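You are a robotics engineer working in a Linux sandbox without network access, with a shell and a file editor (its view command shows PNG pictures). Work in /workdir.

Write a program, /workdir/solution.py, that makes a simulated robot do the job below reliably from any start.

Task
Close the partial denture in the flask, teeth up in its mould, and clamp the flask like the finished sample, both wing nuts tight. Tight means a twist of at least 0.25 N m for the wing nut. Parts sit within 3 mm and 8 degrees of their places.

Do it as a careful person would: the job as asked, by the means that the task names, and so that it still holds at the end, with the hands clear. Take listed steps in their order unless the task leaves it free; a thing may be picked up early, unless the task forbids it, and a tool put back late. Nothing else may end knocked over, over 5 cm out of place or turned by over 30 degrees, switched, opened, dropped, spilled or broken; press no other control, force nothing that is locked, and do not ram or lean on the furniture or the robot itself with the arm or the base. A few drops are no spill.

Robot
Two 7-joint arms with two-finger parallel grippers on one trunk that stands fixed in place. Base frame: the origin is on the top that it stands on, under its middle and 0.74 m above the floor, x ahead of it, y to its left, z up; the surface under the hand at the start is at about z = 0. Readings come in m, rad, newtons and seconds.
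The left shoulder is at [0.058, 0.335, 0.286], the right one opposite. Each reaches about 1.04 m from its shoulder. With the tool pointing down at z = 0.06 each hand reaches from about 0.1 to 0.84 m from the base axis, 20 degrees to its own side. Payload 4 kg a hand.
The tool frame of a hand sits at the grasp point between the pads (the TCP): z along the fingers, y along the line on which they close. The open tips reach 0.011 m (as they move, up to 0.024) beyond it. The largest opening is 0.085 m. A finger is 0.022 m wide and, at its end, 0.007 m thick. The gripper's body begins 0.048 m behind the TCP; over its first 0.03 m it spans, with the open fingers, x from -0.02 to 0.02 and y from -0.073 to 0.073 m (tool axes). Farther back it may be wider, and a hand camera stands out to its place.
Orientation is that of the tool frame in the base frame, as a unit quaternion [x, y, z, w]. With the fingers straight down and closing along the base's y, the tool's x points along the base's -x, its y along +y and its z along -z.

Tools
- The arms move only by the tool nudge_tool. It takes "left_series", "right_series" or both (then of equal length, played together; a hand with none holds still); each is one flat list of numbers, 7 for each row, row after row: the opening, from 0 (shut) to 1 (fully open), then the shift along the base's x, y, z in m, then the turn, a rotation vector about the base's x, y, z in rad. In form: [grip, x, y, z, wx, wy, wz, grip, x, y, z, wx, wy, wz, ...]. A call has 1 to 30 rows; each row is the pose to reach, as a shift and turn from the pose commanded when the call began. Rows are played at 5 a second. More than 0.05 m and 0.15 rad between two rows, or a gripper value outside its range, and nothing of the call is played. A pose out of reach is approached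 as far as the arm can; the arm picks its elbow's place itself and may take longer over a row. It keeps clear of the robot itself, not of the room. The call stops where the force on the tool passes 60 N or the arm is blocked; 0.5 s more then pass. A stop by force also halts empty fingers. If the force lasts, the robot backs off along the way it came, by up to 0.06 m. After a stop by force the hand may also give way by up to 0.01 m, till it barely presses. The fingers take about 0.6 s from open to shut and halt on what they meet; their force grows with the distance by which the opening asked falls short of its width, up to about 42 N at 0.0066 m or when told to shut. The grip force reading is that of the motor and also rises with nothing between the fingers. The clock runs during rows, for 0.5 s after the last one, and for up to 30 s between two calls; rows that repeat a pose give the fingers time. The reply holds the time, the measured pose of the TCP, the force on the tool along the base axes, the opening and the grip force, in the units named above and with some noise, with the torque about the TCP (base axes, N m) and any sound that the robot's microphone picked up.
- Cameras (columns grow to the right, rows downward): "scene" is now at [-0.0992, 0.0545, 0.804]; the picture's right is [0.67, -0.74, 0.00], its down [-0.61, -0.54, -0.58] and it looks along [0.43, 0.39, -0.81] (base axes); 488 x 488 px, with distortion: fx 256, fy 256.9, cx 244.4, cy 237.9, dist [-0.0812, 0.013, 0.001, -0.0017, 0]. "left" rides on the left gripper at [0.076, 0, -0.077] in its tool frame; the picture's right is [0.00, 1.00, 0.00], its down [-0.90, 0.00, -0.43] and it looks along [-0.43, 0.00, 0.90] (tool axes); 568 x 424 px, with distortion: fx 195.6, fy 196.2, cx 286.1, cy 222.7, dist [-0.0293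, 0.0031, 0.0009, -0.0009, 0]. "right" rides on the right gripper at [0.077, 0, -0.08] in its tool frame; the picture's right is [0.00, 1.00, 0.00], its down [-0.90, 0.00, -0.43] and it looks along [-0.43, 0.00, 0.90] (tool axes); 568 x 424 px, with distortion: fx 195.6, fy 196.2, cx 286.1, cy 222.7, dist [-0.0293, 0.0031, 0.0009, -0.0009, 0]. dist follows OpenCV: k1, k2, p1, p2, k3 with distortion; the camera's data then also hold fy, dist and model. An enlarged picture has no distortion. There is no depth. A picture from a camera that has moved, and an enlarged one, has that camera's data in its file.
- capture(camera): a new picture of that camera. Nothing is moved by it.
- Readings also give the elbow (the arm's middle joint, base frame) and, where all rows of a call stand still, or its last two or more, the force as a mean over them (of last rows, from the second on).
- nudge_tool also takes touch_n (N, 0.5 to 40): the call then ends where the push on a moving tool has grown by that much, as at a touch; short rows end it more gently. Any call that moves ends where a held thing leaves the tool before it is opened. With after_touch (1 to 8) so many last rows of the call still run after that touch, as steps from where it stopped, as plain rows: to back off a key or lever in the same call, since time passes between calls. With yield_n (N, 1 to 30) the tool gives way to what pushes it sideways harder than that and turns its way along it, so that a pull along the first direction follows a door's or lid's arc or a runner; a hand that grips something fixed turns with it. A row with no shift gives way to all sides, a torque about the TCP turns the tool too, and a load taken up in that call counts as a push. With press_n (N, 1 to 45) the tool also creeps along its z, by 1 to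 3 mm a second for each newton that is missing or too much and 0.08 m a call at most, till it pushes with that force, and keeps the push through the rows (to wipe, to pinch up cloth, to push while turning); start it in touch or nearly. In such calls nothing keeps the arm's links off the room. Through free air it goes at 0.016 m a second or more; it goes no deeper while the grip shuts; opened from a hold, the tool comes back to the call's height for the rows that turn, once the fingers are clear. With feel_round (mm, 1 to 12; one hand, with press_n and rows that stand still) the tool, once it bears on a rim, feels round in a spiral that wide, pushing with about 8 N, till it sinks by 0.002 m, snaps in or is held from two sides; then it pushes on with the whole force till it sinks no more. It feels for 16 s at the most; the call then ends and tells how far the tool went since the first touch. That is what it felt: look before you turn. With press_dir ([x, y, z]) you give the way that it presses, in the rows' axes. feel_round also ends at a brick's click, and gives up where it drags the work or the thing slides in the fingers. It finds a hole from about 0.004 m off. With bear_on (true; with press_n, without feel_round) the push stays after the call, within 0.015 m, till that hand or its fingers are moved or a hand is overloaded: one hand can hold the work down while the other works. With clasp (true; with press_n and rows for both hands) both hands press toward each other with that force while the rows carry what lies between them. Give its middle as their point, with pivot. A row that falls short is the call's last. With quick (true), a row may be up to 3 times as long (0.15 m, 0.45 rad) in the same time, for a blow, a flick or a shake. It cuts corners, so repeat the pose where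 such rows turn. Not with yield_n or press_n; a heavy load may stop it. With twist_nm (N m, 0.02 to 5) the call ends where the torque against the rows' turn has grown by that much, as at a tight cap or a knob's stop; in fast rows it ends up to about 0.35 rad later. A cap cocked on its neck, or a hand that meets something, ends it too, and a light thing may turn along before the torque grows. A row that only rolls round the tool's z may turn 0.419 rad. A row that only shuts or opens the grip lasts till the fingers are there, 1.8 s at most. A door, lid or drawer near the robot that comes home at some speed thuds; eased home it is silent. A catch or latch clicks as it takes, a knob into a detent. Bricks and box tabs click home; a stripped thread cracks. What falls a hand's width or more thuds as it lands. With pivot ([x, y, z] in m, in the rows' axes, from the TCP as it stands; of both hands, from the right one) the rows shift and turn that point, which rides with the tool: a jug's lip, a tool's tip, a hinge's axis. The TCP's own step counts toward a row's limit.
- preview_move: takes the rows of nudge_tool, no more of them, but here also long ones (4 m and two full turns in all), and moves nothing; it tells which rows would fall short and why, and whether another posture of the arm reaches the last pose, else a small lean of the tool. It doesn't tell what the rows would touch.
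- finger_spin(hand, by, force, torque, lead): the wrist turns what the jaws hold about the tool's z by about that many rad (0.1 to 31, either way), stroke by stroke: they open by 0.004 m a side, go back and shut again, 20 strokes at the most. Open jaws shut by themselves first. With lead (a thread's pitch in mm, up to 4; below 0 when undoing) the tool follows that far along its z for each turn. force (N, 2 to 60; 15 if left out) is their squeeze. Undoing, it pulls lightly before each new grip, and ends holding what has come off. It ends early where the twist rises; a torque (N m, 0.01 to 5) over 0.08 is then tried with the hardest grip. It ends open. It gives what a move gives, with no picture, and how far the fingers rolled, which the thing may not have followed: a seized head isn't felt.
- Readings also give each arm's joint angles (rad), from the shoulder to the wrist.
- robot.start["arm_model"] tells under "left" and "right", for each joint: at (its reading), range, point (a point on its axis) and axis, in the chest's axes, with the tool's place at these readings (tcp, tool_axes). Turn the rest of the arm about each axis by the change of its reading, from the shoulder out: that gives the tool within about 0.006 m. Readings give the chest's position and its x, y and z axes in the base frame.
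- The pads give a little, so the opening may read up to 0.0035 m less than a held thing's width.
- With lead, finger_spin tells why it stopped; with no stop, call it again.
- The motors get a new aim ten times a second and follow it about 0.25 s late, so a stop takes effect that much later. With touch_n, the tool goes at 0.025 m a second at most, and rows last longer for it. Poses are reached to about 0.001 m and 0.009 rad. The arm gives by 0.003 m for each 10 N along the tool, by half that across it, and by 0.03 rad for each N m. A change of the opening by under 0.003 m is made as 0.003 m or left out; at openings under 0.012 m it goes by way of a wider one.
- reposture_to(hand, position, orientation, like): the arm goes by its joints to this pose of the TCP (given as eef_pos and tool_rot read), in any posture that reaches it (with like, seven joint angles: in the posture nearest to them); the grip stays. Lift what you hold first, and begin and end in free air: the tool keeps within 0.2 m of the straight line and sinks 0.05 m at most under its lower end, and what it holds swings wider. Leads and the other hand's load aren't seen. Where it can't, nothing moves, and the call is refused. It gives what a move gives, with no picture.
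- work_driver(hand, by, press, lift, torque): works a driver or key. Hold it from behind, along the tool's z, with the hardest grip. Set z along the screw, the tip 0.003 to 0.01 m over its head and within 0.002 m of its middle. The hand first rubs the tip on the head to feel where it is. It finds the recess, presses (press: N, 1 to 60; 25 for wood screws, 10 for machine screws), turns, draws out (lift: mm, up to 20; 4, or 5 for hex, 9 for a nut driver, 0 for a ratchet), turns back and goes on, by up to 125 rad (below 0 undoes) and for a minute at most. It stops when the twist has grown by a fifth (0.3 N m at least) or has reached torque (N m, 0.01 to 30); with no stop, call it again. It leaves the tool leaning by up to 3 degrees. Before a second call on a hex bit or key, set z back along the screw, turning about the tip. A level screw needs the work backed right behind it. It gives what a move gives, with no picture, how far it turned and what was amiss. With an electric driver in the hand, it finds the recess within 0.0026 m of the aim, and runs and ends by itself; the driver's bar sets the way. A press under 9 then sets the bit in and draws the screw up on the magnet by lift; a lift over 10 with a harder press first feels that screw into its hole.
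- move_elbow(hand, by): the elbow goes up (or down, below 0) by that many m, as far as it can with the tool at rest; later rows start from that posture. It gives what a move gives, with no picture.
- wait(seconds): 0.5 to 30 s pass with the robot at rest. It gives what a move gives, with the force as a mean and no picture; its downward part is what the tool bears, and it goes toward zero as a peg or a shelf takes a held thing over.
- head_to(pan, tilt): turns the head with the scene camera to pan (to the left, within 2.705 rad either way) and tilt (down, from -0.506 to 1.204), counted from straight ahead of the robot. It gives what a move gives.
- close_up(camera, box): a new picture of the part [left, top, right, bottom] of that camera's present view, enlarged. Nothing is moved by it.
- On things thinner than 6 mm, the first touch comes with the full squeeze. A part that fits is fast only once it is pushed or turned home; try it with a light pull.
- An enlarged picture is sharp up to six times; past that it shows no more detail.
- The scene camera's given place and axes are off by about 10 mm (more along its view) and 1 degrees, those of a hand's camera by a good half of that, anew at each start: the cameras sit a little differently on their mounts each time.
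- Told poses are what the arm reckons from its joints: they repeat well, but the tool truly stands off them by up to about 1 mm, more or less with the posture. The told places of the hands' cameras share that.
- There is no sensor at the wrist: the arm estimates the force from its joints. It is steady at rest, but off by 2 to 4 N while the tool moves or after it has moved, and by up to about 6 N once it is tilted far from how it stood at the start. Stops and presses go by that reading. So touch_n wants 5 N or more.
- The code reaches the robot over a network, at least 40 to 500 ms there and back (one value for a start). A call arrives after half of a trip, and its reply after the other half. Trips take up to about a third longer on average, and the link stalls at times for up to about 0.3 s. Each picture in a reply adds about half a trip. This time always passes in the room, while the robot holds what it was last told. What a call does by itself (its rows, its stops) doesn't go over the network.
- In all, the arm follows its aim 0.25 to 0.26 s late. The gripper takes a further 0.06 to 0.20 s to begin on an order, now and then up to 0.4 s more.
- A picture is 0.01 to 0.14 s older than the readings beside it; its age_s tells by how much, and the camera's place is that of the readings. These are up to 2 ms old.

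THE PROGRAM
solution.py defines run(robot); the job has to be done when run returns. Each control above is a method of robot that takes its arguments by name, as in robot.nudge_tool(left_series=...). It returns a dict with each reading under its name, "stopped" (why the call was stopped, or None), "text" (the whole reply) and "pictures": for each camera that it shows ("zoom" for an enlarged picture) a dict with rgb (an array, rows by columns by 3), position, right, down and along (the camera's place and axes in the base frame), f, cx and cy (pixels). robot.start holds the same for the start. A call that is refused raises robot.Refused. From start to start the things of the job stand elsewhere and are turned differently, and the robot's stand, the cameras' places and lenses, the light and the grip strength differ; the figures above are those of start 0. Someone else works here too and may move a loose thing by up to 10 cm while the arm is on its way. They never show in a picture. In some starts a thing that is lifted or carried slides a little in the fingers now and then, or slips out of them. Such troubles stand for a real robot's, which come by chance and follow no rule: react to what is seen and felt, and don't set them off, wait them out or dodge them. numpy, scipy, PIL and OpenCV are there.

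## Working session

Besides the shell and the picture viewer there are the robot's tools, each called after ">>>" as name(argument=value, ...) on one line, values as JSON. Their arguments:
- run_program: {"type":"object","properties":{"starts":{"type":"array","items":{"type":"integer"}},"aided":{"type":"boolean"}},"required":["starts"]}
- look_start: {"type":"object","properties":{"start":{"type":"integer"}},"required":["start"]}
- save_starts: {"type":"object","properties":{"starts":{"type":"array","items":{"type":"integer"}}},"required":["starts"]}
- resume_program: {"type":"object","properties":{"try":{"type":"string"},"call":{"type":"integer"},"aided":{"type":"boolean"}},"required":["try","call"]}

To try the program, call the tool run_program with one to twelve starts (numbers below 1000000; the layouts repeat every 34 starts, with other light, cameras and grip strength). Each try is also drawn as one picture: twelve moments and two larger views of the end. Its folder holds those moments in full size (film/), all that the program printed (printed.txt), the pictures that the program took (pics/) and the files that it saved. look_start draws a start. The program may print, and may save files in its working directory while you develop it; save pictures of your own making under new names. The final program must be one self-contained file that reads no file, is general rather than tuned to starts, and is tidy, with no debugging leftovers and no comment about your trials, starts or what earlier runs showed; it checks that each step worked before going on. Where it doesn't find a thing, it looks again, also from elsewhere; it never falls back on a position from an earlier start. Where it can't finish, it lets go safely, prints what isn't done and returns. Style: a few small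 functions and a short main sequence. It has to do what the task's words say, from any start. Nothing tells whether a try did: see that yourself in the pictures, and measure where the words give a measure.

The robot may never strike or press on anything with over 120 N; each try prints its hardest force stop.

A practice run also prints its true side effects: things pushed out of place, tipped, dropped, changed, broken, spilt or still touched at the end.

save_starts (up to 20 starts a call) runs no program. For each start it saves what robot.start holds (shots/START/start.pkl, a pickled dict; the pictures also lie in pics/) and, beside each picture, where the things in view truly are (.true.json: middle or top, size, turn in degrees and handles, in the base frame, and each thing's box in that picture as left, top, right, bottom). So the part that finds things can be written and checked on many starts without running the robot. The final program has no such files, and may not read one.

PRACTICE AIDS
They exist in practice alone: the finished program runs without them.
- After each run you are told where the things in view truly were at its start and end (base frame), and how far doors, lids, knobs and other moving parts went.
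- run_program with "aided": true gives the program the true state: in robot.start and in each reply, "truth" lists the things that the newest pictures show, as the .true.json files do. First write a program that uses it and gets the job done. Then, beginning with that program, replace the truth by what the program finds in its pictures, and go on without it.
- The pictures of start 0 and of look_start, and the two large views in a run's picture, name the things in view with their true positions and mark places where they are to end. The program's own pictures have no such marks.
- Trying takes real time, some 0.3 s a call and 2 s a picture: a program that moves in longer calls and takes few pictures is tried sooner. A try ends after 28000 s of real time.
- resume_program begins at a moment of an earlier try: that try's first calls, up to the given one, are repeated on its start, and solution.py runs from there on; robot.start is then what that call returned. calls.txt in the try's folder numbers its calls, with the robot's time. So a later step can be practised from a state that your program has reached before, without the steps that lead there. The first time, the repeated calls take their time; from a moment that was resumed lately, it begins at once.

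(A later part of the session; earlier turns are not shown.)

>>> run_program(starts=[2014,2023,2024,2025,2026,2027,2028,2029,2030,2031,2032,2033], aided=true)

```text
start 2014: the program ran to its end; ended at 1250 s after 707 calls; force stops 0; side effects: none; picture: runs/064_start2014/film.png
truly, at the start (base frame, m): flask clamp middle [0.226, -0.392, 0.047], turned -17.0 degrees; lower flask half middle [0.036, -0.192, 0.016], turned -96.0 degrees; partial denture middle [0.241, -0.573, 0.008], turned 138.0 degrees; flask ring middle [0.325, -0.275, 0.012], turned 66.0 degrees; flask lid middle [0.199, -0.237, 0.008], turned 42.0 degrees; pressure bar middle [0.247, -0.133, 0.005], turned -43.0 degrees; wing nut middle [0.348, -0.608, 0.009], turned 49.0 degrees; wing nut middle [0.417, -0.387, 0.009], turned -13.0 degrees; sample sign middle [0.517, -0.077, 0.081], turned -45.0 degrees; finished sample middle [0.436, -0.158, 0.049], turned -30.0 degrees; pumice tub middle [0.315, 0.16, 0.05], turned -25.0 degrees
truly, at the end (base frame, m): flask clamp middle [0.318, -0.489, 0.047], turned 45.0 degrees; lower flask half middle [0.318, -0.489, 0.028], turned -136.0 degrees; partial denture middle [0.319, -0.489, 0.037], turned -136.0 degrees; flask ring middle [0.319, -0.489, 0.046], turned 44.0 degrees; flask lid middle [0.319, -0.49, 0.059], turned -136.0 degrees; pressure bar middle [0.319, -0.489, 0.072], turned 45.0 degrees; wing nut middle [0.277, -0.53, 0.087], turned 84.0 degrees; wing nut middle [0.36, -0.448, 0.087], turned 94.0 degrees; mask box middle [0.262, 0.488, 0.04], turned 139.0 degrees
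Trouble: the lower flask half is not where it was
Trouble: the flask lid slipped out of the fingers
The denture is closed in the flask, and both wing nuts are tight.

start 2023: the program ran to its end; ended at 1072 s after 705 calls; force stops 0; side effects: none; picture: runs/064_start2023/film.png
truly, at the start (base frame, m): flask clamp middle [0.334, -0.379, 0.047], turned 60.0 degrees; lower flask half middle [0.007, -0.193, 0.016], turned 57.0 degrees; partial denture middle [0.254, -0.19, 0.008], turned -156.0 degrees; flask ring middle [0.433, -0.48, 0.012], turned 90.0 degrees; flask lid middle [0.309, -0.036, 0.008], turned 133.0 degrees; pressure bar middle [0.196, -0.258, 0.005], turned -59.0 degrees; wing nut middle [0.207, -0.517, 0.009], turned -109.0 degrees; wing nut middle [0.203, -0.418, 0.009], turned 100.0 degrees; sample sign middle [0.517, -0.077, 0.081], turned -45.0 degrees; finished sample middle [0.436, -0.158, 0.049], turned -30.0 degrees; pumice tub middle [0.315, 0.16, 0.05], turned -25.0 degrees
truly, at the end (base frame, m): flask clamp middle [0.334, -0.379, 0.047], turned 60.0 degrees; lower flask half middle [0.333, -0.379, 0.028], turned 60.0 degrees; partial denture middle [0.333, -0.379, 0.037], turned 61.0 degrees; flask ring middle [0.333, -0.379, 0.046], turned -120.0 degrees; flask lid middle [0.333, -0.379, 0.059], turned 60.0 degrees; pressure bar middle [0.334, -0.379, 0.072], turned -120.0 degrees; wing nut middle [0.305, -0.429, 0.087], turned 105.0 degrees; wing nut middle [0.362, -0.328, 0.087], turned -95.0 degrees; mask box middle [0.262, 0.488, 0.04], turned 139.0 degrees
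truly, parts that move: teal box inner wall turns from 90 (shut) to 0 (open) degrees: -0 at the start, -0 to -0 on the way, -0 at the end; teal box wall top turns from 90 (shut) to 0 (open) degrees: -0 at the start, -0 to -0 on the way, -0 at the end
Trouble: the wing nut lies otherwise than it seemed
Trouble: the wing nut lies otherwise than it seemed
The denture is closed in the flask, and both wing nuts are tight.

start 2024: the program ran to its end; ended at 1218 s after 691 calls; force stops 0; side effects: none; picture: runs/064_start2024/film.png
truly, at the start (base frame, m): flask clamp middle [0.267, 0.514, 0.047], turned 6.0 degrees; lower flask half middle [0.415, 0.602, 0.016], turned 180.0 degrees; partial denture middle [0.19, 0.678, 0.008], turned -22.0 degrees; flask ring middle [0.471, 0.466, 0.012], turned 99.0 degrees; flask lid middle [0.451, 0.251, 0.008], turned 141.0 degrees; pressure bar middle [0.331, 0.354, 0.005], turned 80.0 degrees; wing nut middle [0.132, 0.668, 0.009], turned -147.0 degrees; wing nut middle [0.356, 0.742, 0.009], turned 50.0 degrees; folded yellow t-shirt middle [0.352, -0.105, 0.031], turned 91.0 degrees; folded yellow t-shirt middle [0.349, -0.109, 0.01], turned 89.0 degrees; finished sample middle [0.104, 0.52, 0.049], turned 105.0 degrees; sample sign middle [-0.011, 0.52, 0.081], turned 90.0 degrees; gauze box middle [-0.046, 0.74, 0.03], turned 81.0 degrees
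truly, at the end (base frame, m): flask clamp middle [0.267, 0.591, 0.047], turned 57.0 degrees; lower flask half middle [0.267, 0.591, 0.028], turned -123.0 degrees; partial denture middle [0.268, 0.592, 0.037], turned -122.0 degrees; flask ring middle [0.268, 0.592, 0.046], turned 57.0 degrees; flask lid middle [0.268, 0.592, 0.059], turned -123.0 degrees; pressure bar middle [0.267, 0.592, 0.072], turned 57.0 degrees; wing nut middle [0.236, 0.543, 0.087], turned -72.0 degrees; wing nut middle [0.298, 0.64, 0.087], turned -73.0 degrees; finished sample middle [0.104, 0.52, 0.049], turned 105.0 degrees; sample sign middle [-0.011, 0.52, 0.081], turned 90.0 degrees
Trouble: the flask lid slipped out of the fingers
Trouble: the left hand was held up on its way
Trouble: the flask lid is not where it was
Trouble: the wing nut slipped out of the fingers
Trouble: the wing nut slipped out of the fingers
The denture is closed in the flask, and both wing nuts are tight.

start 2025: the program ran to its end; ended at 1006 s after 633 calls; force stops 0; side effects: none; picture: runs/064_start2025/film.png
truly, at the start (base frame, m): flask clamp middle [0.377, 0.49, 0.047], turned 103.0 degrees; lower flask half middle [0.477, 0.192, 0.016], turned -91.0 degrees; partial denture middle [0.278, 0.578, 0.008], turned 74.0 degrees; flask ring middle [0.371, 0.307, 0.012], turned 105.0 degrees; flask lid middle [0.499, 0.404, 0.008], turned 77.0 degrees; pressure bar middle [0.271, 0.375, 0.005], turned 91.0 degrees; wing nut middle [0.306, 0.637, 0.009], turned 73.0 degrees; wing nut middle [0.263, 0.702, 0.009], turned -106.0 degrees; folded yellow t-shirt middle [0.352, -0.105, 0.031], turned 91.0 degrees; folded yellow t-shirt middle [0.349, -0.109, 0.01], turned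 89.0 degrees; finished sample middle [0.104, 0.52, 0.049], turned 105.0 degrees
truly, at the end (base frame, m): flask clamp middle [0.376, 0.489, 0.047], turned 101.0 degrees; lower flask half middle [0.376, 0.49, 0.028], turned 102.0 degrees; partial denture middle [0.375, 0.49, 0.037], turned 102.0 degrees; flask ring middle [0.376, 0.49, 0.046], turned -78.0 degrees; flask lid middle [0.376, 0.49, 0.059], turned 101.0 degrees; pressure bar middle [0.376, 0.489, 0.072], turned 101.0 degrees; wing nut middle [0.387, 0.432, 0.087], turned -41.0 degrees; wing nut middle [0.364, 0.546, 0.087], turned 138.0 degrees; finished sample middle [0.104, 0.52, 0.049], turned 105.0 degrees; sample sign middle [-0.011, 0.52, 0.081], turned 90.0 degrees
Trouble: the pressure bar slipped out of the fingers
Trouble: the wing nut slipped out of the fingers
The denture is closed in the flask, and both wing nuts are tight.

start 2026: the program ran to its end; ended at 929 s after 664 calls; force stops 0; side effects: none; picture: runs/064_start2026/film.png
truly, at the start (base frame, m): flask clamp middle [0.031, -0.16, 0.047], turned 114.0 degrees; lower flask half middle [0.036, 0.206, 0.016], turned 69.0 degrees; partial denture middle [0.114, 0.072, 0.008], turned -88.0 degrees; flask ring middle [0.183, -0.153, 0.012], turned -69.0 degrees; flask lid middle [0.176, -0.012, 0.008], turned 177.0 degrees; pressure bar middle [0.278, 0.046, 0.005], turned -113.0 degrees; wing nut middle [0.22, -0.308, 0.009], turned 41.0 degrees; wing nut middle [-0.043, -0.371, 0.009], turned -94.0 degrees; sample sign middle [0.511, -0.12, 0.081], turned -90.0 degrees; finished sample middle [0.396, -0.12, 0.049], turned -75.0 degrees; gauze box middle [0.546, -0.34, 0.03], turned -99.0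 degrees; pumice tub middle [0.536, 0.19, 0.05], turned -70.0 degrees
truly, at the end (base frame, m): flask clamp middle [0.337, 0.219, 0.047], turned 83.0 degrees; lower flask half middle [0.338, 0.219, 0.028], turned -97.0 degrees; flask ring middle [0.338, 0.219, 0.046], turned -97.0 degrees; flask lid middle [0.338, 0.219, 0.059], turned 83.0 degrees; pressure bar middle [0.338, 0.219, 0.072], turned -97.0 degrees; wing nut middle [0.345, 0.277, 0.087], turned 130.0 degrees; wing nut middle [0.33, 0.161, 0.087], turned 112.0 degrees; folded yellow t-shirt middle [0.148, 0.505, 0.031], turned -89.0 degrees; folded yellow t-shirt middle [0.151, 0.509, 0.01], turned -91.0 degrees
The denture is closed in the flask, and both wing nuts are tight.

start 2027: the program ran to its end; ended at 892 s after 601 calls; force stops 0; side effects: none; picture: runs/064_start2027/film.png
truly, at the start (base frame, m): flask clamp middle [0.441, 0.506, 0.047], turned -81.0 degrees; lower flask half middle [0.357, 0.325, 0.016], turned 51.0 degrees; partial denture middle [0.479, 0.34, 0.008], turned -129.0 degrees; flask ring middle [0.384, 0.679, 0.012], turned 61.0 degrees; flask lid middle [0.246, 0.532, 0.008], turned -57.0 degrees; pressure bar middle [0.219, 0.332, 0.005], turned 75.0 degrees; wing nut middle [0.498, 0.678, 0.009], turned -127.0 degrees; wing nut middle [0.197, 0.659, 0.009], turned 105.0 degrees; folded yellow t-shirt middle [0.352, -0.105, 0.031], turned 91.0 degrees; folded yellow t-shirt middle [0.349, -0.109, 0.01], turned 89.0 degrees; finished sample middle [0.104, 0.52, 0.049], turned 105.0 degrees
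truly, at the end (base frame, m): flask clamp middle [0.438, 0.506, 0.047], turned -83.0 degrees; lower flask half middle [0.438, 0.505, 0.028], turned 97.0 degrees; partial denture middle [0.438, 0.504, 0.037], turned 97.0 degrees; flask ring middle [0.438, 0.505, 0.046], turned 97.0 degrees; flask lid middle [0.439, 0.504, 0.059], turned -82.0 degrees; pressure bar middle [0.439, 0.506, 0.072], turned 97.0 degrees; wing nut middle [0.446, 0.448, 0.087], turned 142.0 degrees; wing nut middle [0.431, 0.563, 0.087], turned -40.0 degrees; finished sample middle [0.104, 0.52, 0.049], turned 105.0 degrees; sample sign middle [-0.011, 0.52, 0.081], turned 90.0 degrees
truly, parts that move: teal box right back ear turns from 90 (shut) to 0 (open) degrees: 0 at the start, 0 to 0 on the way, 0 at the end
Trouble: the pressure bar is not where it was
The denture is closed in the flask, and both wing nuts are tight.

start 2028: the program ran to its end; ended at 949 s after 614 calls; force stops 0; side effects: none; picture: runs/064_start2028/film.png
truly, at the start (base frame, m): flask clamp middle [0.398, 0.558, 0.047], turned -1.0 degrees; lower flask half middle [0.247, 0.505, 0.016], turned -44.0 degrees; partial denture middle [0.503, 0.324, 0.008], turned 154.0 degrees; flask ring middle [0.34, 0.791, 0.012], turned -85.0 degrees; flask lid middle [0.378, 0.357, 0.008], turned -54.0 degrees; pressure bar middle [0.243, 0.341, 0.005], turned 61.0 degrees; wing nut middle [0.514, 0.497, 0.009], turned 93.0 degrees; wing nut middle [0.256, 0.689, 0.009], turned -69.0 degrees; folded yellow t-shirt middle [0.352, -0.105, 0.031], turned 91.0 degrees; folded yellow t-shirt middle [0.349, -0.109, 0.01], turned 89.0 degrees
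truly, at the end (base frame, m): flask clamp middle [0.397, 0.562, 0.047], turned -3.0 degrees; lower flask half middle [0.396, 0.562, 0.028], turned -3.0 degrees; partial denture middle [0.395, 0.562, 0.037], turned -2.0 degrees; flask ring middle [0.396, 0.562, 0.046], turned 177.0 degrees; flask lid middle [0.396, 0.562, 0.059], turned -3.0 degrees; pressure bar middle [0.397, 0.562, 0.072], turned -2.0 degrees; wing nut middle [0.339, 0.565, 0.087], turned -147.0 degrees; wing nut middle [0.454, 0.559, 0.087], turned -135.0 degrees; finished sample middle [0.104, 0.52, 0.049], turned 105.0 degrees; sample sign middle [-0.011, 0.52, 0.081], turned 90.0 degrees
truly, parts that move: teal box right back ear turns from 90 (shut) to 0 (open) degrees: 0 at the start, 0 to 0 on the way, 0 at the end
Trouble: the fingers did not close on the wing nut
The denture is closed in the flask, and both wing nuts are tight.

start 2029: the program ran to its end; ended at 1165 s after 706 calls; force stops 0; side effects: none; picture: runs/064_start2029/film.png
truly, at the start (base frame, m): flask clamp middle [0.12, -0.156, 0.047], turned 66.0 degrees; lower flask half middle [0.119, 0.077, 0.016], turned -174.0 degrees; partial denture middle [-0.005, -0.269, 0.008], turned -54.0 degrees; flask ring middle [0.205, -0.345, 0.012], turned 177.0 degrees; flask lid middle [0.078, 0.207, 0.008], turned -99.0 degrees; pressure bar middle [0.228, 0.013, 0.005], turned -113.0 degrees; wing nut middle [0.23, -0.26, 0.009], turned 160.0 degrees; wing nut middle [0.009, -0.211, 0.009], turned -40.0 degrees; sample sign middle [0.511, -0.12, 0.081], turned -90.0 degrees; finished sample middle [0.396, -0.12, 0.049], turned -75.0 degrees; gauze box middle [0.546, -0.34, 0.03], turned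 -99.0 degrees; pumice tub middle [0.536, 0.19, 0.05], turned -70.0 degrees
truly, at the end (base frame, m): flask clamp middle [0.343, 0.092, 0.047], turned -62.0 degrees; lower flask half middle [0.343, 0.093, 0.028], turned 118.0 degrees; flask ring middle [0.343, 0.093, 0.046], turned 118.0 degrees; flask lid middle [0.343, 0.092, 0.059], turned 118.0 degrees; pressure bar middle [0.344, 0.092, 0.072], turned -62.0 degrees; wing nut middle [0.37, 0.041, 0.087], turned 162.0 degrees; wing nut middle [0.316, 0.143, 0.087], turned 166.0 degrees; folded yellow t-shirt middle [0.148, 0.505, 0.031], turned -89.0 degrees; folded yellow t-shirt middle [0.151, 0.509, 0.01], turned -91.0 degrees
Trouble: the left hand was held up on its way
Trouble: the flask lid is not where it was
The denture is closed in the flask, and both wing nuts are tight.

start 2030: the program ran to its end; ended at 782 s after 572 calls; force stops 0; side effects: none; picture: runs/064_start2030/film.png
truly, at the start (base frame, m): flask clamp middle [0.455, 0.496, 0.047], turned 175.0 degrees; lower flask half middle [0.501, 0.355, 0.016], turned 90.0 degrees; partial denture middle [0.245, 0.595, 0.008], turned -137.0 degrees; flask ring middle [0.342, 0.691, 0.012], turned -105.0 degrees; flask lid middle [0.394, 0.378, 0.008], turned 154.0 degrees; pressure bar middle [0.256, 0.436, 0.005], turned 77.0 degrees; wing nut middle [0.343, 0.599, 0.009], turned 127.0 degrees; wing nut middle [0.21, 0.65, 0.009], turned -24.0 degrees; folded yellow t-shirt middle [0.352, -0.105, 0.031], turned 91.0 degrees; folded yellow t-shirt middle [0.349, -0.109, 0.01], turned 89.0 degrees; finished sample middle [0.104, 0.52, 0.049], turned 105.0 degrees; sample sign middle [-0.011, 0.52, 0.081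], turned 90.0 degrees; gauze box middle [-0.046, 0.74, 0.03], turned 81.0 degrees
truly, at the end (base frame, m): flask clamp middle [0.452, 0.503, 0.047], turned 172.0 degrees; lower flask half middle [0.452, 0.503, 0.028], turned -8.0 degrees; partial denture middle [0.452, 0.503, 0.037], turned -7.0 degrees; flask ring middle [0.452, 0.503, 0.046], turned 172.0 degrees; flask lid middle [0.452, 0.503, 0.059], turned 172.0 degrees; pressure bar middle [0.453, 0.503, 0.072], turned -7.0 degrees; wing nut middle [0.51, 0.495, 0.087], turned -126.0 degrees; wing nut middle [0.395, 0.511, 0.087], turned 36.0 degrees; finished sample middle [0.104, 0.52, 0.049], turned 105.0 degrees; sample sign middle [-0.011, 0.52, 0.081], turned 90.0 degrees
truly, parts that move: teal box right back ear turns from 90 (shut) to 0 (open) degrees: 0 at the start, 0 to 0 on the way, 0 at the end
The denture is closed in the flask, and both wing nuts are tight.

start 2031: the program ran to its end; ended at 1040 s after 612 calls; force stops 0; side effects: none; picture: runs/064_start2031/film.png
truly, at the start (base frame, m): flask clamp middle [0.285, 0.562, 0.047], turned -7.0 degrees; lower flask half middle [0.233, 0.329, 0.016], turned -1.0 degrees; partial denture middle [0.162, 0.561, 0.008], turned -46.0 degrees; flask ring middle [0.084, 0.665, 0.012], turned 155.0 degrees; flask lid middle [0.235, 0.434, 0.008], turned 10.0 degrees; pressure bar middle [0.146, 0.357, 0.005], turned 86.0 degrees; wing nut middle [0.36, 0.683, 0.009], turned 126.0 degrees; wing nut middle [0.112, 0.554, 0.009], turned 100.0 degrees; finished sample middle [-0.046, 0.57, 0.049], turned 105.0 degrees; gauze box middle [-0.196, 0.79, 0.03], turned 81.0 degrees; folded yellow t-shirt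 middle [0.202, -0.055, 0.031], turned 91.0 degrees; sample sign middle [-0.161, 0.57, 0.081], turned 90.0 degrees; folded yellow t-shirt middle [0.199, -0.059, 0.01], turned 89.0 degrees
truly, at the end (base frame, m): flask clamp middle [0.285, 0.565, 0.047], turned -7.0 degrees; lower flask half middle [0.284, 0.565, 0.028], turned -6.0 degrees; partial denture middle [0.284, 0.565, 0.037], turned -7.0 degrees; flask ring middle [0.285, 0.566, 0.046], turned -6.0 degrees; flask lid middle [0.285, 0.566, 0.059], turned -6.0 degrees; pressure bar middle [0.284, 0.565, 0.072], turned -7.0 degrees; wing nut middle [0.342, 0.558, 0.087], turned -144.0 degrees; wing nut middle [0.227, 0.571, 0.087], turned -142.0 degrees; finished sample middle [-0.046, 0.57, 0.049], turned 105.0 degrees
Trouble: the fingers did not close on the wing nut
The denture is closed in the flask, and both wing nuts are tight.

start 2032: the program ran to its end; ended at 760 s after 583 calls; force stops 0; side effects: none; picture: runs/064_start2032/film.png
truly, at the start (base frame, m): flask clamp middle [0.358, 0.47, 0.047], turned 95.0 degrees; lower flask half middle [0.479, 0.351, 0.016], turned 35.0 degrees; partial denture middle [0.272, 0.561, 0.008], turned -153.0 degrees; flask ring middle [0.473, 0.667, 0.012], turned 161.0 degrees; flask lid middle [0.167, 0.314, 0.008], turned 4.0 degrees; pressure bar middle [0.362, 0.281, 0.005], turned 127.0 degrees; wing nut middle [0.4, 0.596, 0.009], turned 21.0 degrees; wing nut middle [0.272, 0.692, 0.009], turned 164.0 degrees; folded yellow t-shirt middle [0.352, -0.105, 0.031], turned 91.0 degrees; folded yellow t-shirt middle [0.349, -0.109, 0.01], turned 89.0 degrees; finished sample middle [0.104, 0.52, 0.049], turned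 105.0 degrees
truly, at the end (base frame, m): flask clamp middle [0.353, 0.468, 0.047], turned 93.0 degrees; lower flask half middle [0.353, 0.468, 0.028], turned 93.0 degrees; partial denture middle [0.353, 0.468, 0.037], turned 94.0 degrees; flask ring middle [0.353, 0.468, 0.046], turned -87.0 degrees; flask lid middle [0.352, 0.468, 0.059], turned 93.0 degrees; pressure bar middle [0.354, 0.468, 0.072], turned -87.0 degrees; wing nut middle [0.35, 0.526, 0.087], turned -42.0 degrees; wing nut middle [0.356, 0.41, 0.087], turned 125.0 degrees; finished sample middle [0.104, 0.52, 0.049], turned 105.0 degrees; sample sign middle [-0.011, 0.52, 0.081], turned 90.0 degrees
The denture is closed in the flask, and both wing nuts are tight.

start 2033: the program ran to its end; ended at 1020 s after 733 calls; force stops 0; side effects: none; picture: runs/064_start2033/film.png
truly, at the start (base frame, m): flask clamp middle [0.159, -0.102, 0.047], turned -84.0 degrees; lower flask half middle [0.012, 0.12, 0.016], turned -127.0 degrees; partial denture middle [0.039, -0.074, 0.008], turned 96.0 degrees; flask ring middle [0.04, -0.217, 0.012], turned -19.0 degrees; flask lid middle [0.152, 0.04, 0.008], turned -146.0 degrees; pressure bar middle [0.272, 0.021, 0.005], turned -102.0 degrees; wing nut middle [0.271, -0.231, 0.009], turned 42.0 degrees; wing nut middle [0.241, -0.328, 0.009], turned 54.0 degrees; sample sign middle [0.511, -0.12, 0.081], turned -90.0 degrees; finished sample middle [0.396, -0.12, 0.049], turned -75.0 degrees; pumice tub middle [0.536, 0.19, 0.05], turned -70.0 degrees; gauze box middle [0.546, -0.34, 0.03], turned -99.0 degrees
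truly, at the end (base frame, m): flask clamp middle [0.336, 0.217, 0.047], turned -101.0 degrees; lower flask half middle [0.336, 0.218, 0.028], turned 79.0 degrees; flask ring middle [0.336, 0.218, 0.046], turned 79.0 degrees; flask lid middle [0.336, 0.219, 0.059], turned -101.0 degrees; pressure bar middle [0.336, 0.217, 0.072], turned -102.0 degrees; wing nut middle [0.324, 0.16, 0.087], turned -82.0 degrees; wing nut middle [0.347, 0.274, 0.087], turned -97.0 degrees; folded yellow t-shirt middle [0.148, 0.505, 0.031], turned -89.0 degrees; folded yellow t-shirt middle [0.151, 0.509, 0.01], turned -91.0 degrees
Trouble: the lower flask half is not where it was
Trouble: the left arm found no way to where it was needed
Trouble: the flask lid slipped out of the fingers
The denture is closed in the flask, and both wing nuts are tight.
```

```bash
cd /workdir; for s in 2024 2029; do echo == $s; grep -v "preview:" runs/064_start$s/log.txt | grep -B9 -A6 "held up" | cut -c1-230; done
```

```text
== 2024
 243.6   at left [403.9 387.0 209.4 | -117.7 0.1 -179.8] [-51.  20. -52. 111.  18.  58. 107.] elbow 0.68
 250.7   at left [456.5 402.0 209.5 | -29.5 -0.2 179.7] [-31.  21. -27. 102.  11.  59.  29.] elbow 0.68
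 255.8   at left [443.6 455.7 210.5 | 58.2 -0.1 -179.9] [-24.  19.  -7. 102.   3.  59. -43.] elbow 0.68
 260.9   at left [389.6 444.1 210.5 | 146.1 0.4 -180.0] [ -11.   12.   10.  113.   -3.   56. -123.] elbow 0.7
 260.9 ANY1 flask lid 4 640 1.04 [447.7 329.6 -2.4 | 152.7 0.4 1.4] err [ 0.7 -1.2 -2.9] yaw 1 tilt 0 (real 357s)
 260.9 STATE 162
 260.9 MOVE flask lid left seat w56 r0.39 tw-27 lean-0 -> r0.34 tw9 [271.5 591.1 52.4 | -120.2 0.0 0.0] (real 368s, previews 32)
 289.9   at left [447.4 329.3 81.4 | -27.3 -0.3 179.8] [-21.  34. -30. 115.  27.  38.   2.] elbow 0.64
 289.9   o020 lask lid 0.75 [447.5 330.3 0.2 | 152.4 0.1 0.0] err [ 0.5 -0.7 -0.3] yaw 0 tilt 0
 295.1 PRINT Trouble: the left hand was held up on its way
 298.1 STATE 172
 298.1 MOVE flask lid left seat w56 r0.39 tw-28 lean0 -> r0.34 tw9 [271.5 591.1 52.4 | -120.2 0.0 0.0] (real 379s, previews 35)
 301.4   at left [448.3 329.9 82.4 | -27.8 -0.3 179.7] [-22.  34. -30. 115.  26.  38.   3.] elbow 0.64
 301.4   o021 lask lid 0.10 [435.0 338.5 0.2 | 155.4 0.1 0.0] err [31.  47.5 -0.3] yaw 2 tilt 0
 301.4 PRINT Trouble: the flask lid is not where it was
 311.9   at left [402.5 403.4 329.3 | 102.3 0.0 180.0] [-20.   6.  -9.  96.   1.  78. -91.] elbow 0.7
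== 2029
  76.9     wing nut [228.4 -270.8 8.5 | 162.1 0.0 90.0] err [ 1.6 -0.8 -0.5] yaw 2 tilt 90
  76.9     wing nut [18.7 -203.1 8.5 | -40.5 0.0 90.0] err [ 2.9 -0.1 -0.5] yaw -1 tilt 90
  76.9     finished sample [396.5 -121.5 0.0 | 104.9 0.0 0.0] err [ 0.5 -1.5  0.1] yaw 180 tilt 0
  76.9 WORKER left
  76.9 STATE 76
 110.2   at right [266.7 -612.3 329.4 | -144.0 0.2 179.7] [-37.   6.  20.  96.  -2.  78. -87.] elbow 0.7
 110.2 MOVE clamp left relay w80 r0.51 tw-30 lean-0 -> r0.39 tw-17 [336.4 84.1 0.0 | 120.0 0.0 0.0] (real 209s, previews 14)
 120.8     reply nudge_tool ['left hand out of reach, approached as far as the arm can: row 19 (row 19: the arm would meet the other arm; short by 0.028 m and 0.0 rad)']
 121.8     reply nudge_tool ['left hand out of reach, approached as far as the arm can: row 1 (row 1: the arm would meet the other arm; short by 0.035 m and 0.0 rad)']
 121.8 PRINT Trouble: the left hand was held up on its way
 124.5 STATE 88
 124.5 MOVE clamp left relay w80 r0.47 tw147 lean-0 -> r0.39 tw-17 [336.4 84.1 0.0 | -60.0 0.0 0.0] (real 220s, previews 17)
 134.9   at left [127.4 -137.4 71.2 | 65.8 0.1 179.9] [  82.   39.    1.  100.   -1.   42. -147.] elbow 0.61
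 134.9   o001 clamp 0.69 [119.9 -156.2 0.1 | 65.7 -0.1 0.0] err [-0.2 -0.3  0.1] yaw -0 tilt 0
 143.9   shut 0.08
 143.9   picked w 0.08
```

```bash
cd /workdir && for s in 2028 2031; do echo == $s; grep -v "preview:" runs/064_start$s/log.txt | grep -B5 -A6 "did not close" | grep -v "  at " | cut -c1-200; done; echo == 2023; grep -v "preview:" runs/064_start2023/log.txt | grep -B3 -A4 "otherwise" | grep -v "  at " | cut -c1-200; echo == 2033; grep -B8 -A4 "no way" runs/064_start2033/log.txt | cut -c1-200
```

```text
== 2028
 547.1 STATE 365
 547.1 MOVE wing nut left relay w40 r0.41 tw-39 lean-0 -> r0.43 tw-61 [344.3 665.8 8.5 | -100.0 -0.0 90.0] (real 671s, previews 47)
 554.4   o046 wing nut 0.71 [265.7 692.5 8.7 | -69.3 0.0 90.0] err [-0.1 -0.2 -0.3] yaw -0 tilt 90
 562.4   shut 0.0
 562.4 PRINT Trouble: the fingers did not close on the wing nut
 585.5 ANY1 wing nut 4 289 0.97 [213.3 717.0 9.5 | 104.6 11.5 -88.4] err [0.2 0.4 0.8] yaw 181 tilt 90 (real 714s)
 585.5 STATE 389
== 2031
 610.4 STATE 371
 610.4 MOVE wing nut left setup w40 r0.57 tw-11 lean-20 -> r0.56 tw115 [142.7 833.2 2.7 | -100.0 0.0 20.0] (real 739s, previews 53)
 618.5   o049 wing nut 0.72 [351.4 676.2 8.7 | 126.4 0.0 90.0] err [-0.1 -0.6 -0.3] yaw 0 tilt 90
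 628.3   shut 0.0
 628.3 PRINT Trouble: the fingers did not close on the wing nut
 656.7 ANY1 wing nut 4 958 0.99 [340.2 744.0 6.5 | 139.2 -4.8 90.8] err [-0.9 -0.  -2.6] yaw 0 tilt 90 (real 802s)
 656.7 STATE 398
== 2023
 657.6 MOVE wing nut left relay w18 r0.60 tw2 lean30 -> r0.62 tw-3 [465.0 -334.0 8.5 | 120.0 0.0 90.0] (real 775s, previews 64)
 672.2   o049 wing nut 0.52 [192.4 -420.1 8.6 | 100.9 -12.6 90.0] err [-0.2 -0.1 -0.4] yaw 1 tilt 90
 672.2 PRINT Trouble: the wing nut lies otherwise than it seemed
 675.6 STATE 445
 675.6 MOVE wing nut left relay w18 r0.67 tw0 lean17 -> r0.62 tw-3 [465.0 -334.0 8.5 | 120.0 0.0 90.0] (real 790s, previews 67)
 680.0   o050 wing nut 0.53 [192.3 -419.9 8.7 | 100.5 -12.6 90.0] err [-0.4 -0.  -0.3] yaw 0 tilt 90
--
 710.1 MOVE wing nut right setup w40 r0.52 tw24 lean-20 -> r0.54 tw-117 [506.6 -491.7 2.7 | -20.0 0.0 20.0] (real 817s, previews 72)
 718.5   o051 wing nut 0.64 [464.8 -333.2 8.7 | 112.8 18.9 90.0] err [-0.5 -0.2 -0.3] yaw -0 tilt 90
 718.5 PRINT Trouble: the wing nut lies otherwise than it seemed
 722.1 STATE 471
 722.1 MOVE wing nut right relay w18 r0.41 tw-67 lean-1 -> r0.51 tw3 [463.1 -368.9 8.5 | 180.0 0.0 90.0] (real 829s, previews 75)
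 728.8   o052 wing nut 0.74 [465.1 -332.8 8.9 | 112.5 18.8 90.0] err [-0.3  0.2 -0.1] yaw -0 tilt 90
== 2033
 313.5     preview: left hand would fall short: row 14, 15 (row 14: the arm would meet the other arm; short by 0.021 m and 0.035 rad; no clear posture reaches the last pose from here; it does with the
 313.5     preview: left hand would fall short: row 13, 14, 15 (row 13: the arm would meet the other arm; short by 0.005 m and 0.0 rad; no clear posture reaches the last pose from here; it does with t
 313.5     preview: left hand would fall short: row 14, 15 (row 14: the arm would meet the other arm; short by 0.067 m and 0.035 rad; no clear posture reaches the last pose from here; it does with the
 313.5     preview: left hand would fall short: row 14, 15 (row 14: the arm would meet the other arm; short by 0.005 m and 0.0 rad; no clear posture reaches the last pose from here; it does with the t
 313.5     preview: left hand would fall short: row 14, 15 (row 14: the arm would meet the other arm; short by 0.01 m and 0.017 rad; no clear posture reaches the last pose from here; it does with the 
 313.5     preview: left hand would fall short: row 14, 15 (row 14: the arm would meet the other arm; short by 0.005 m and 0.0 rad; no clear posture reaches the last pose from here; it does with the t
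 313.5     preview: left hand would fall short: row 15 (row 15: the arm would meet the other arm; short by 0.01 m and 0.0 rad; no clear posture reaches the last pose from here; it does with the tool t
 313.5     preview: left hand would fall short: row 15 (row 15: the arm would meet the other arm; short by 0.005 m and 0.0 rad; no clear posture reaches the last pose from here; it does with the tool 
 313.5 PRINT Trouble: the left arm found no way to where it was needed
 316.7 STATE 245
 316.7     preview: left hand would fall short: row 13, 14, 15 (row 13: the arm would meet the other arm; short by 0.036 m and 0.087 rad; another posture of the arm reaches the last pose)
 316.7     preview: left hand would fall short: row 13, 14, 15 (row 13: the arm would meet the other arm; short by 0.075 m and 0.157 rad; another posture of the arm reaches the last pose)
 316.7 MOVE flask ring left seat w56 r0.55 tw-107 lean-0 -> r0.30 tw-78 [338.5 218.4 33.9 | -99.8 0.0 0.0] (real 432s, previews 74)
```

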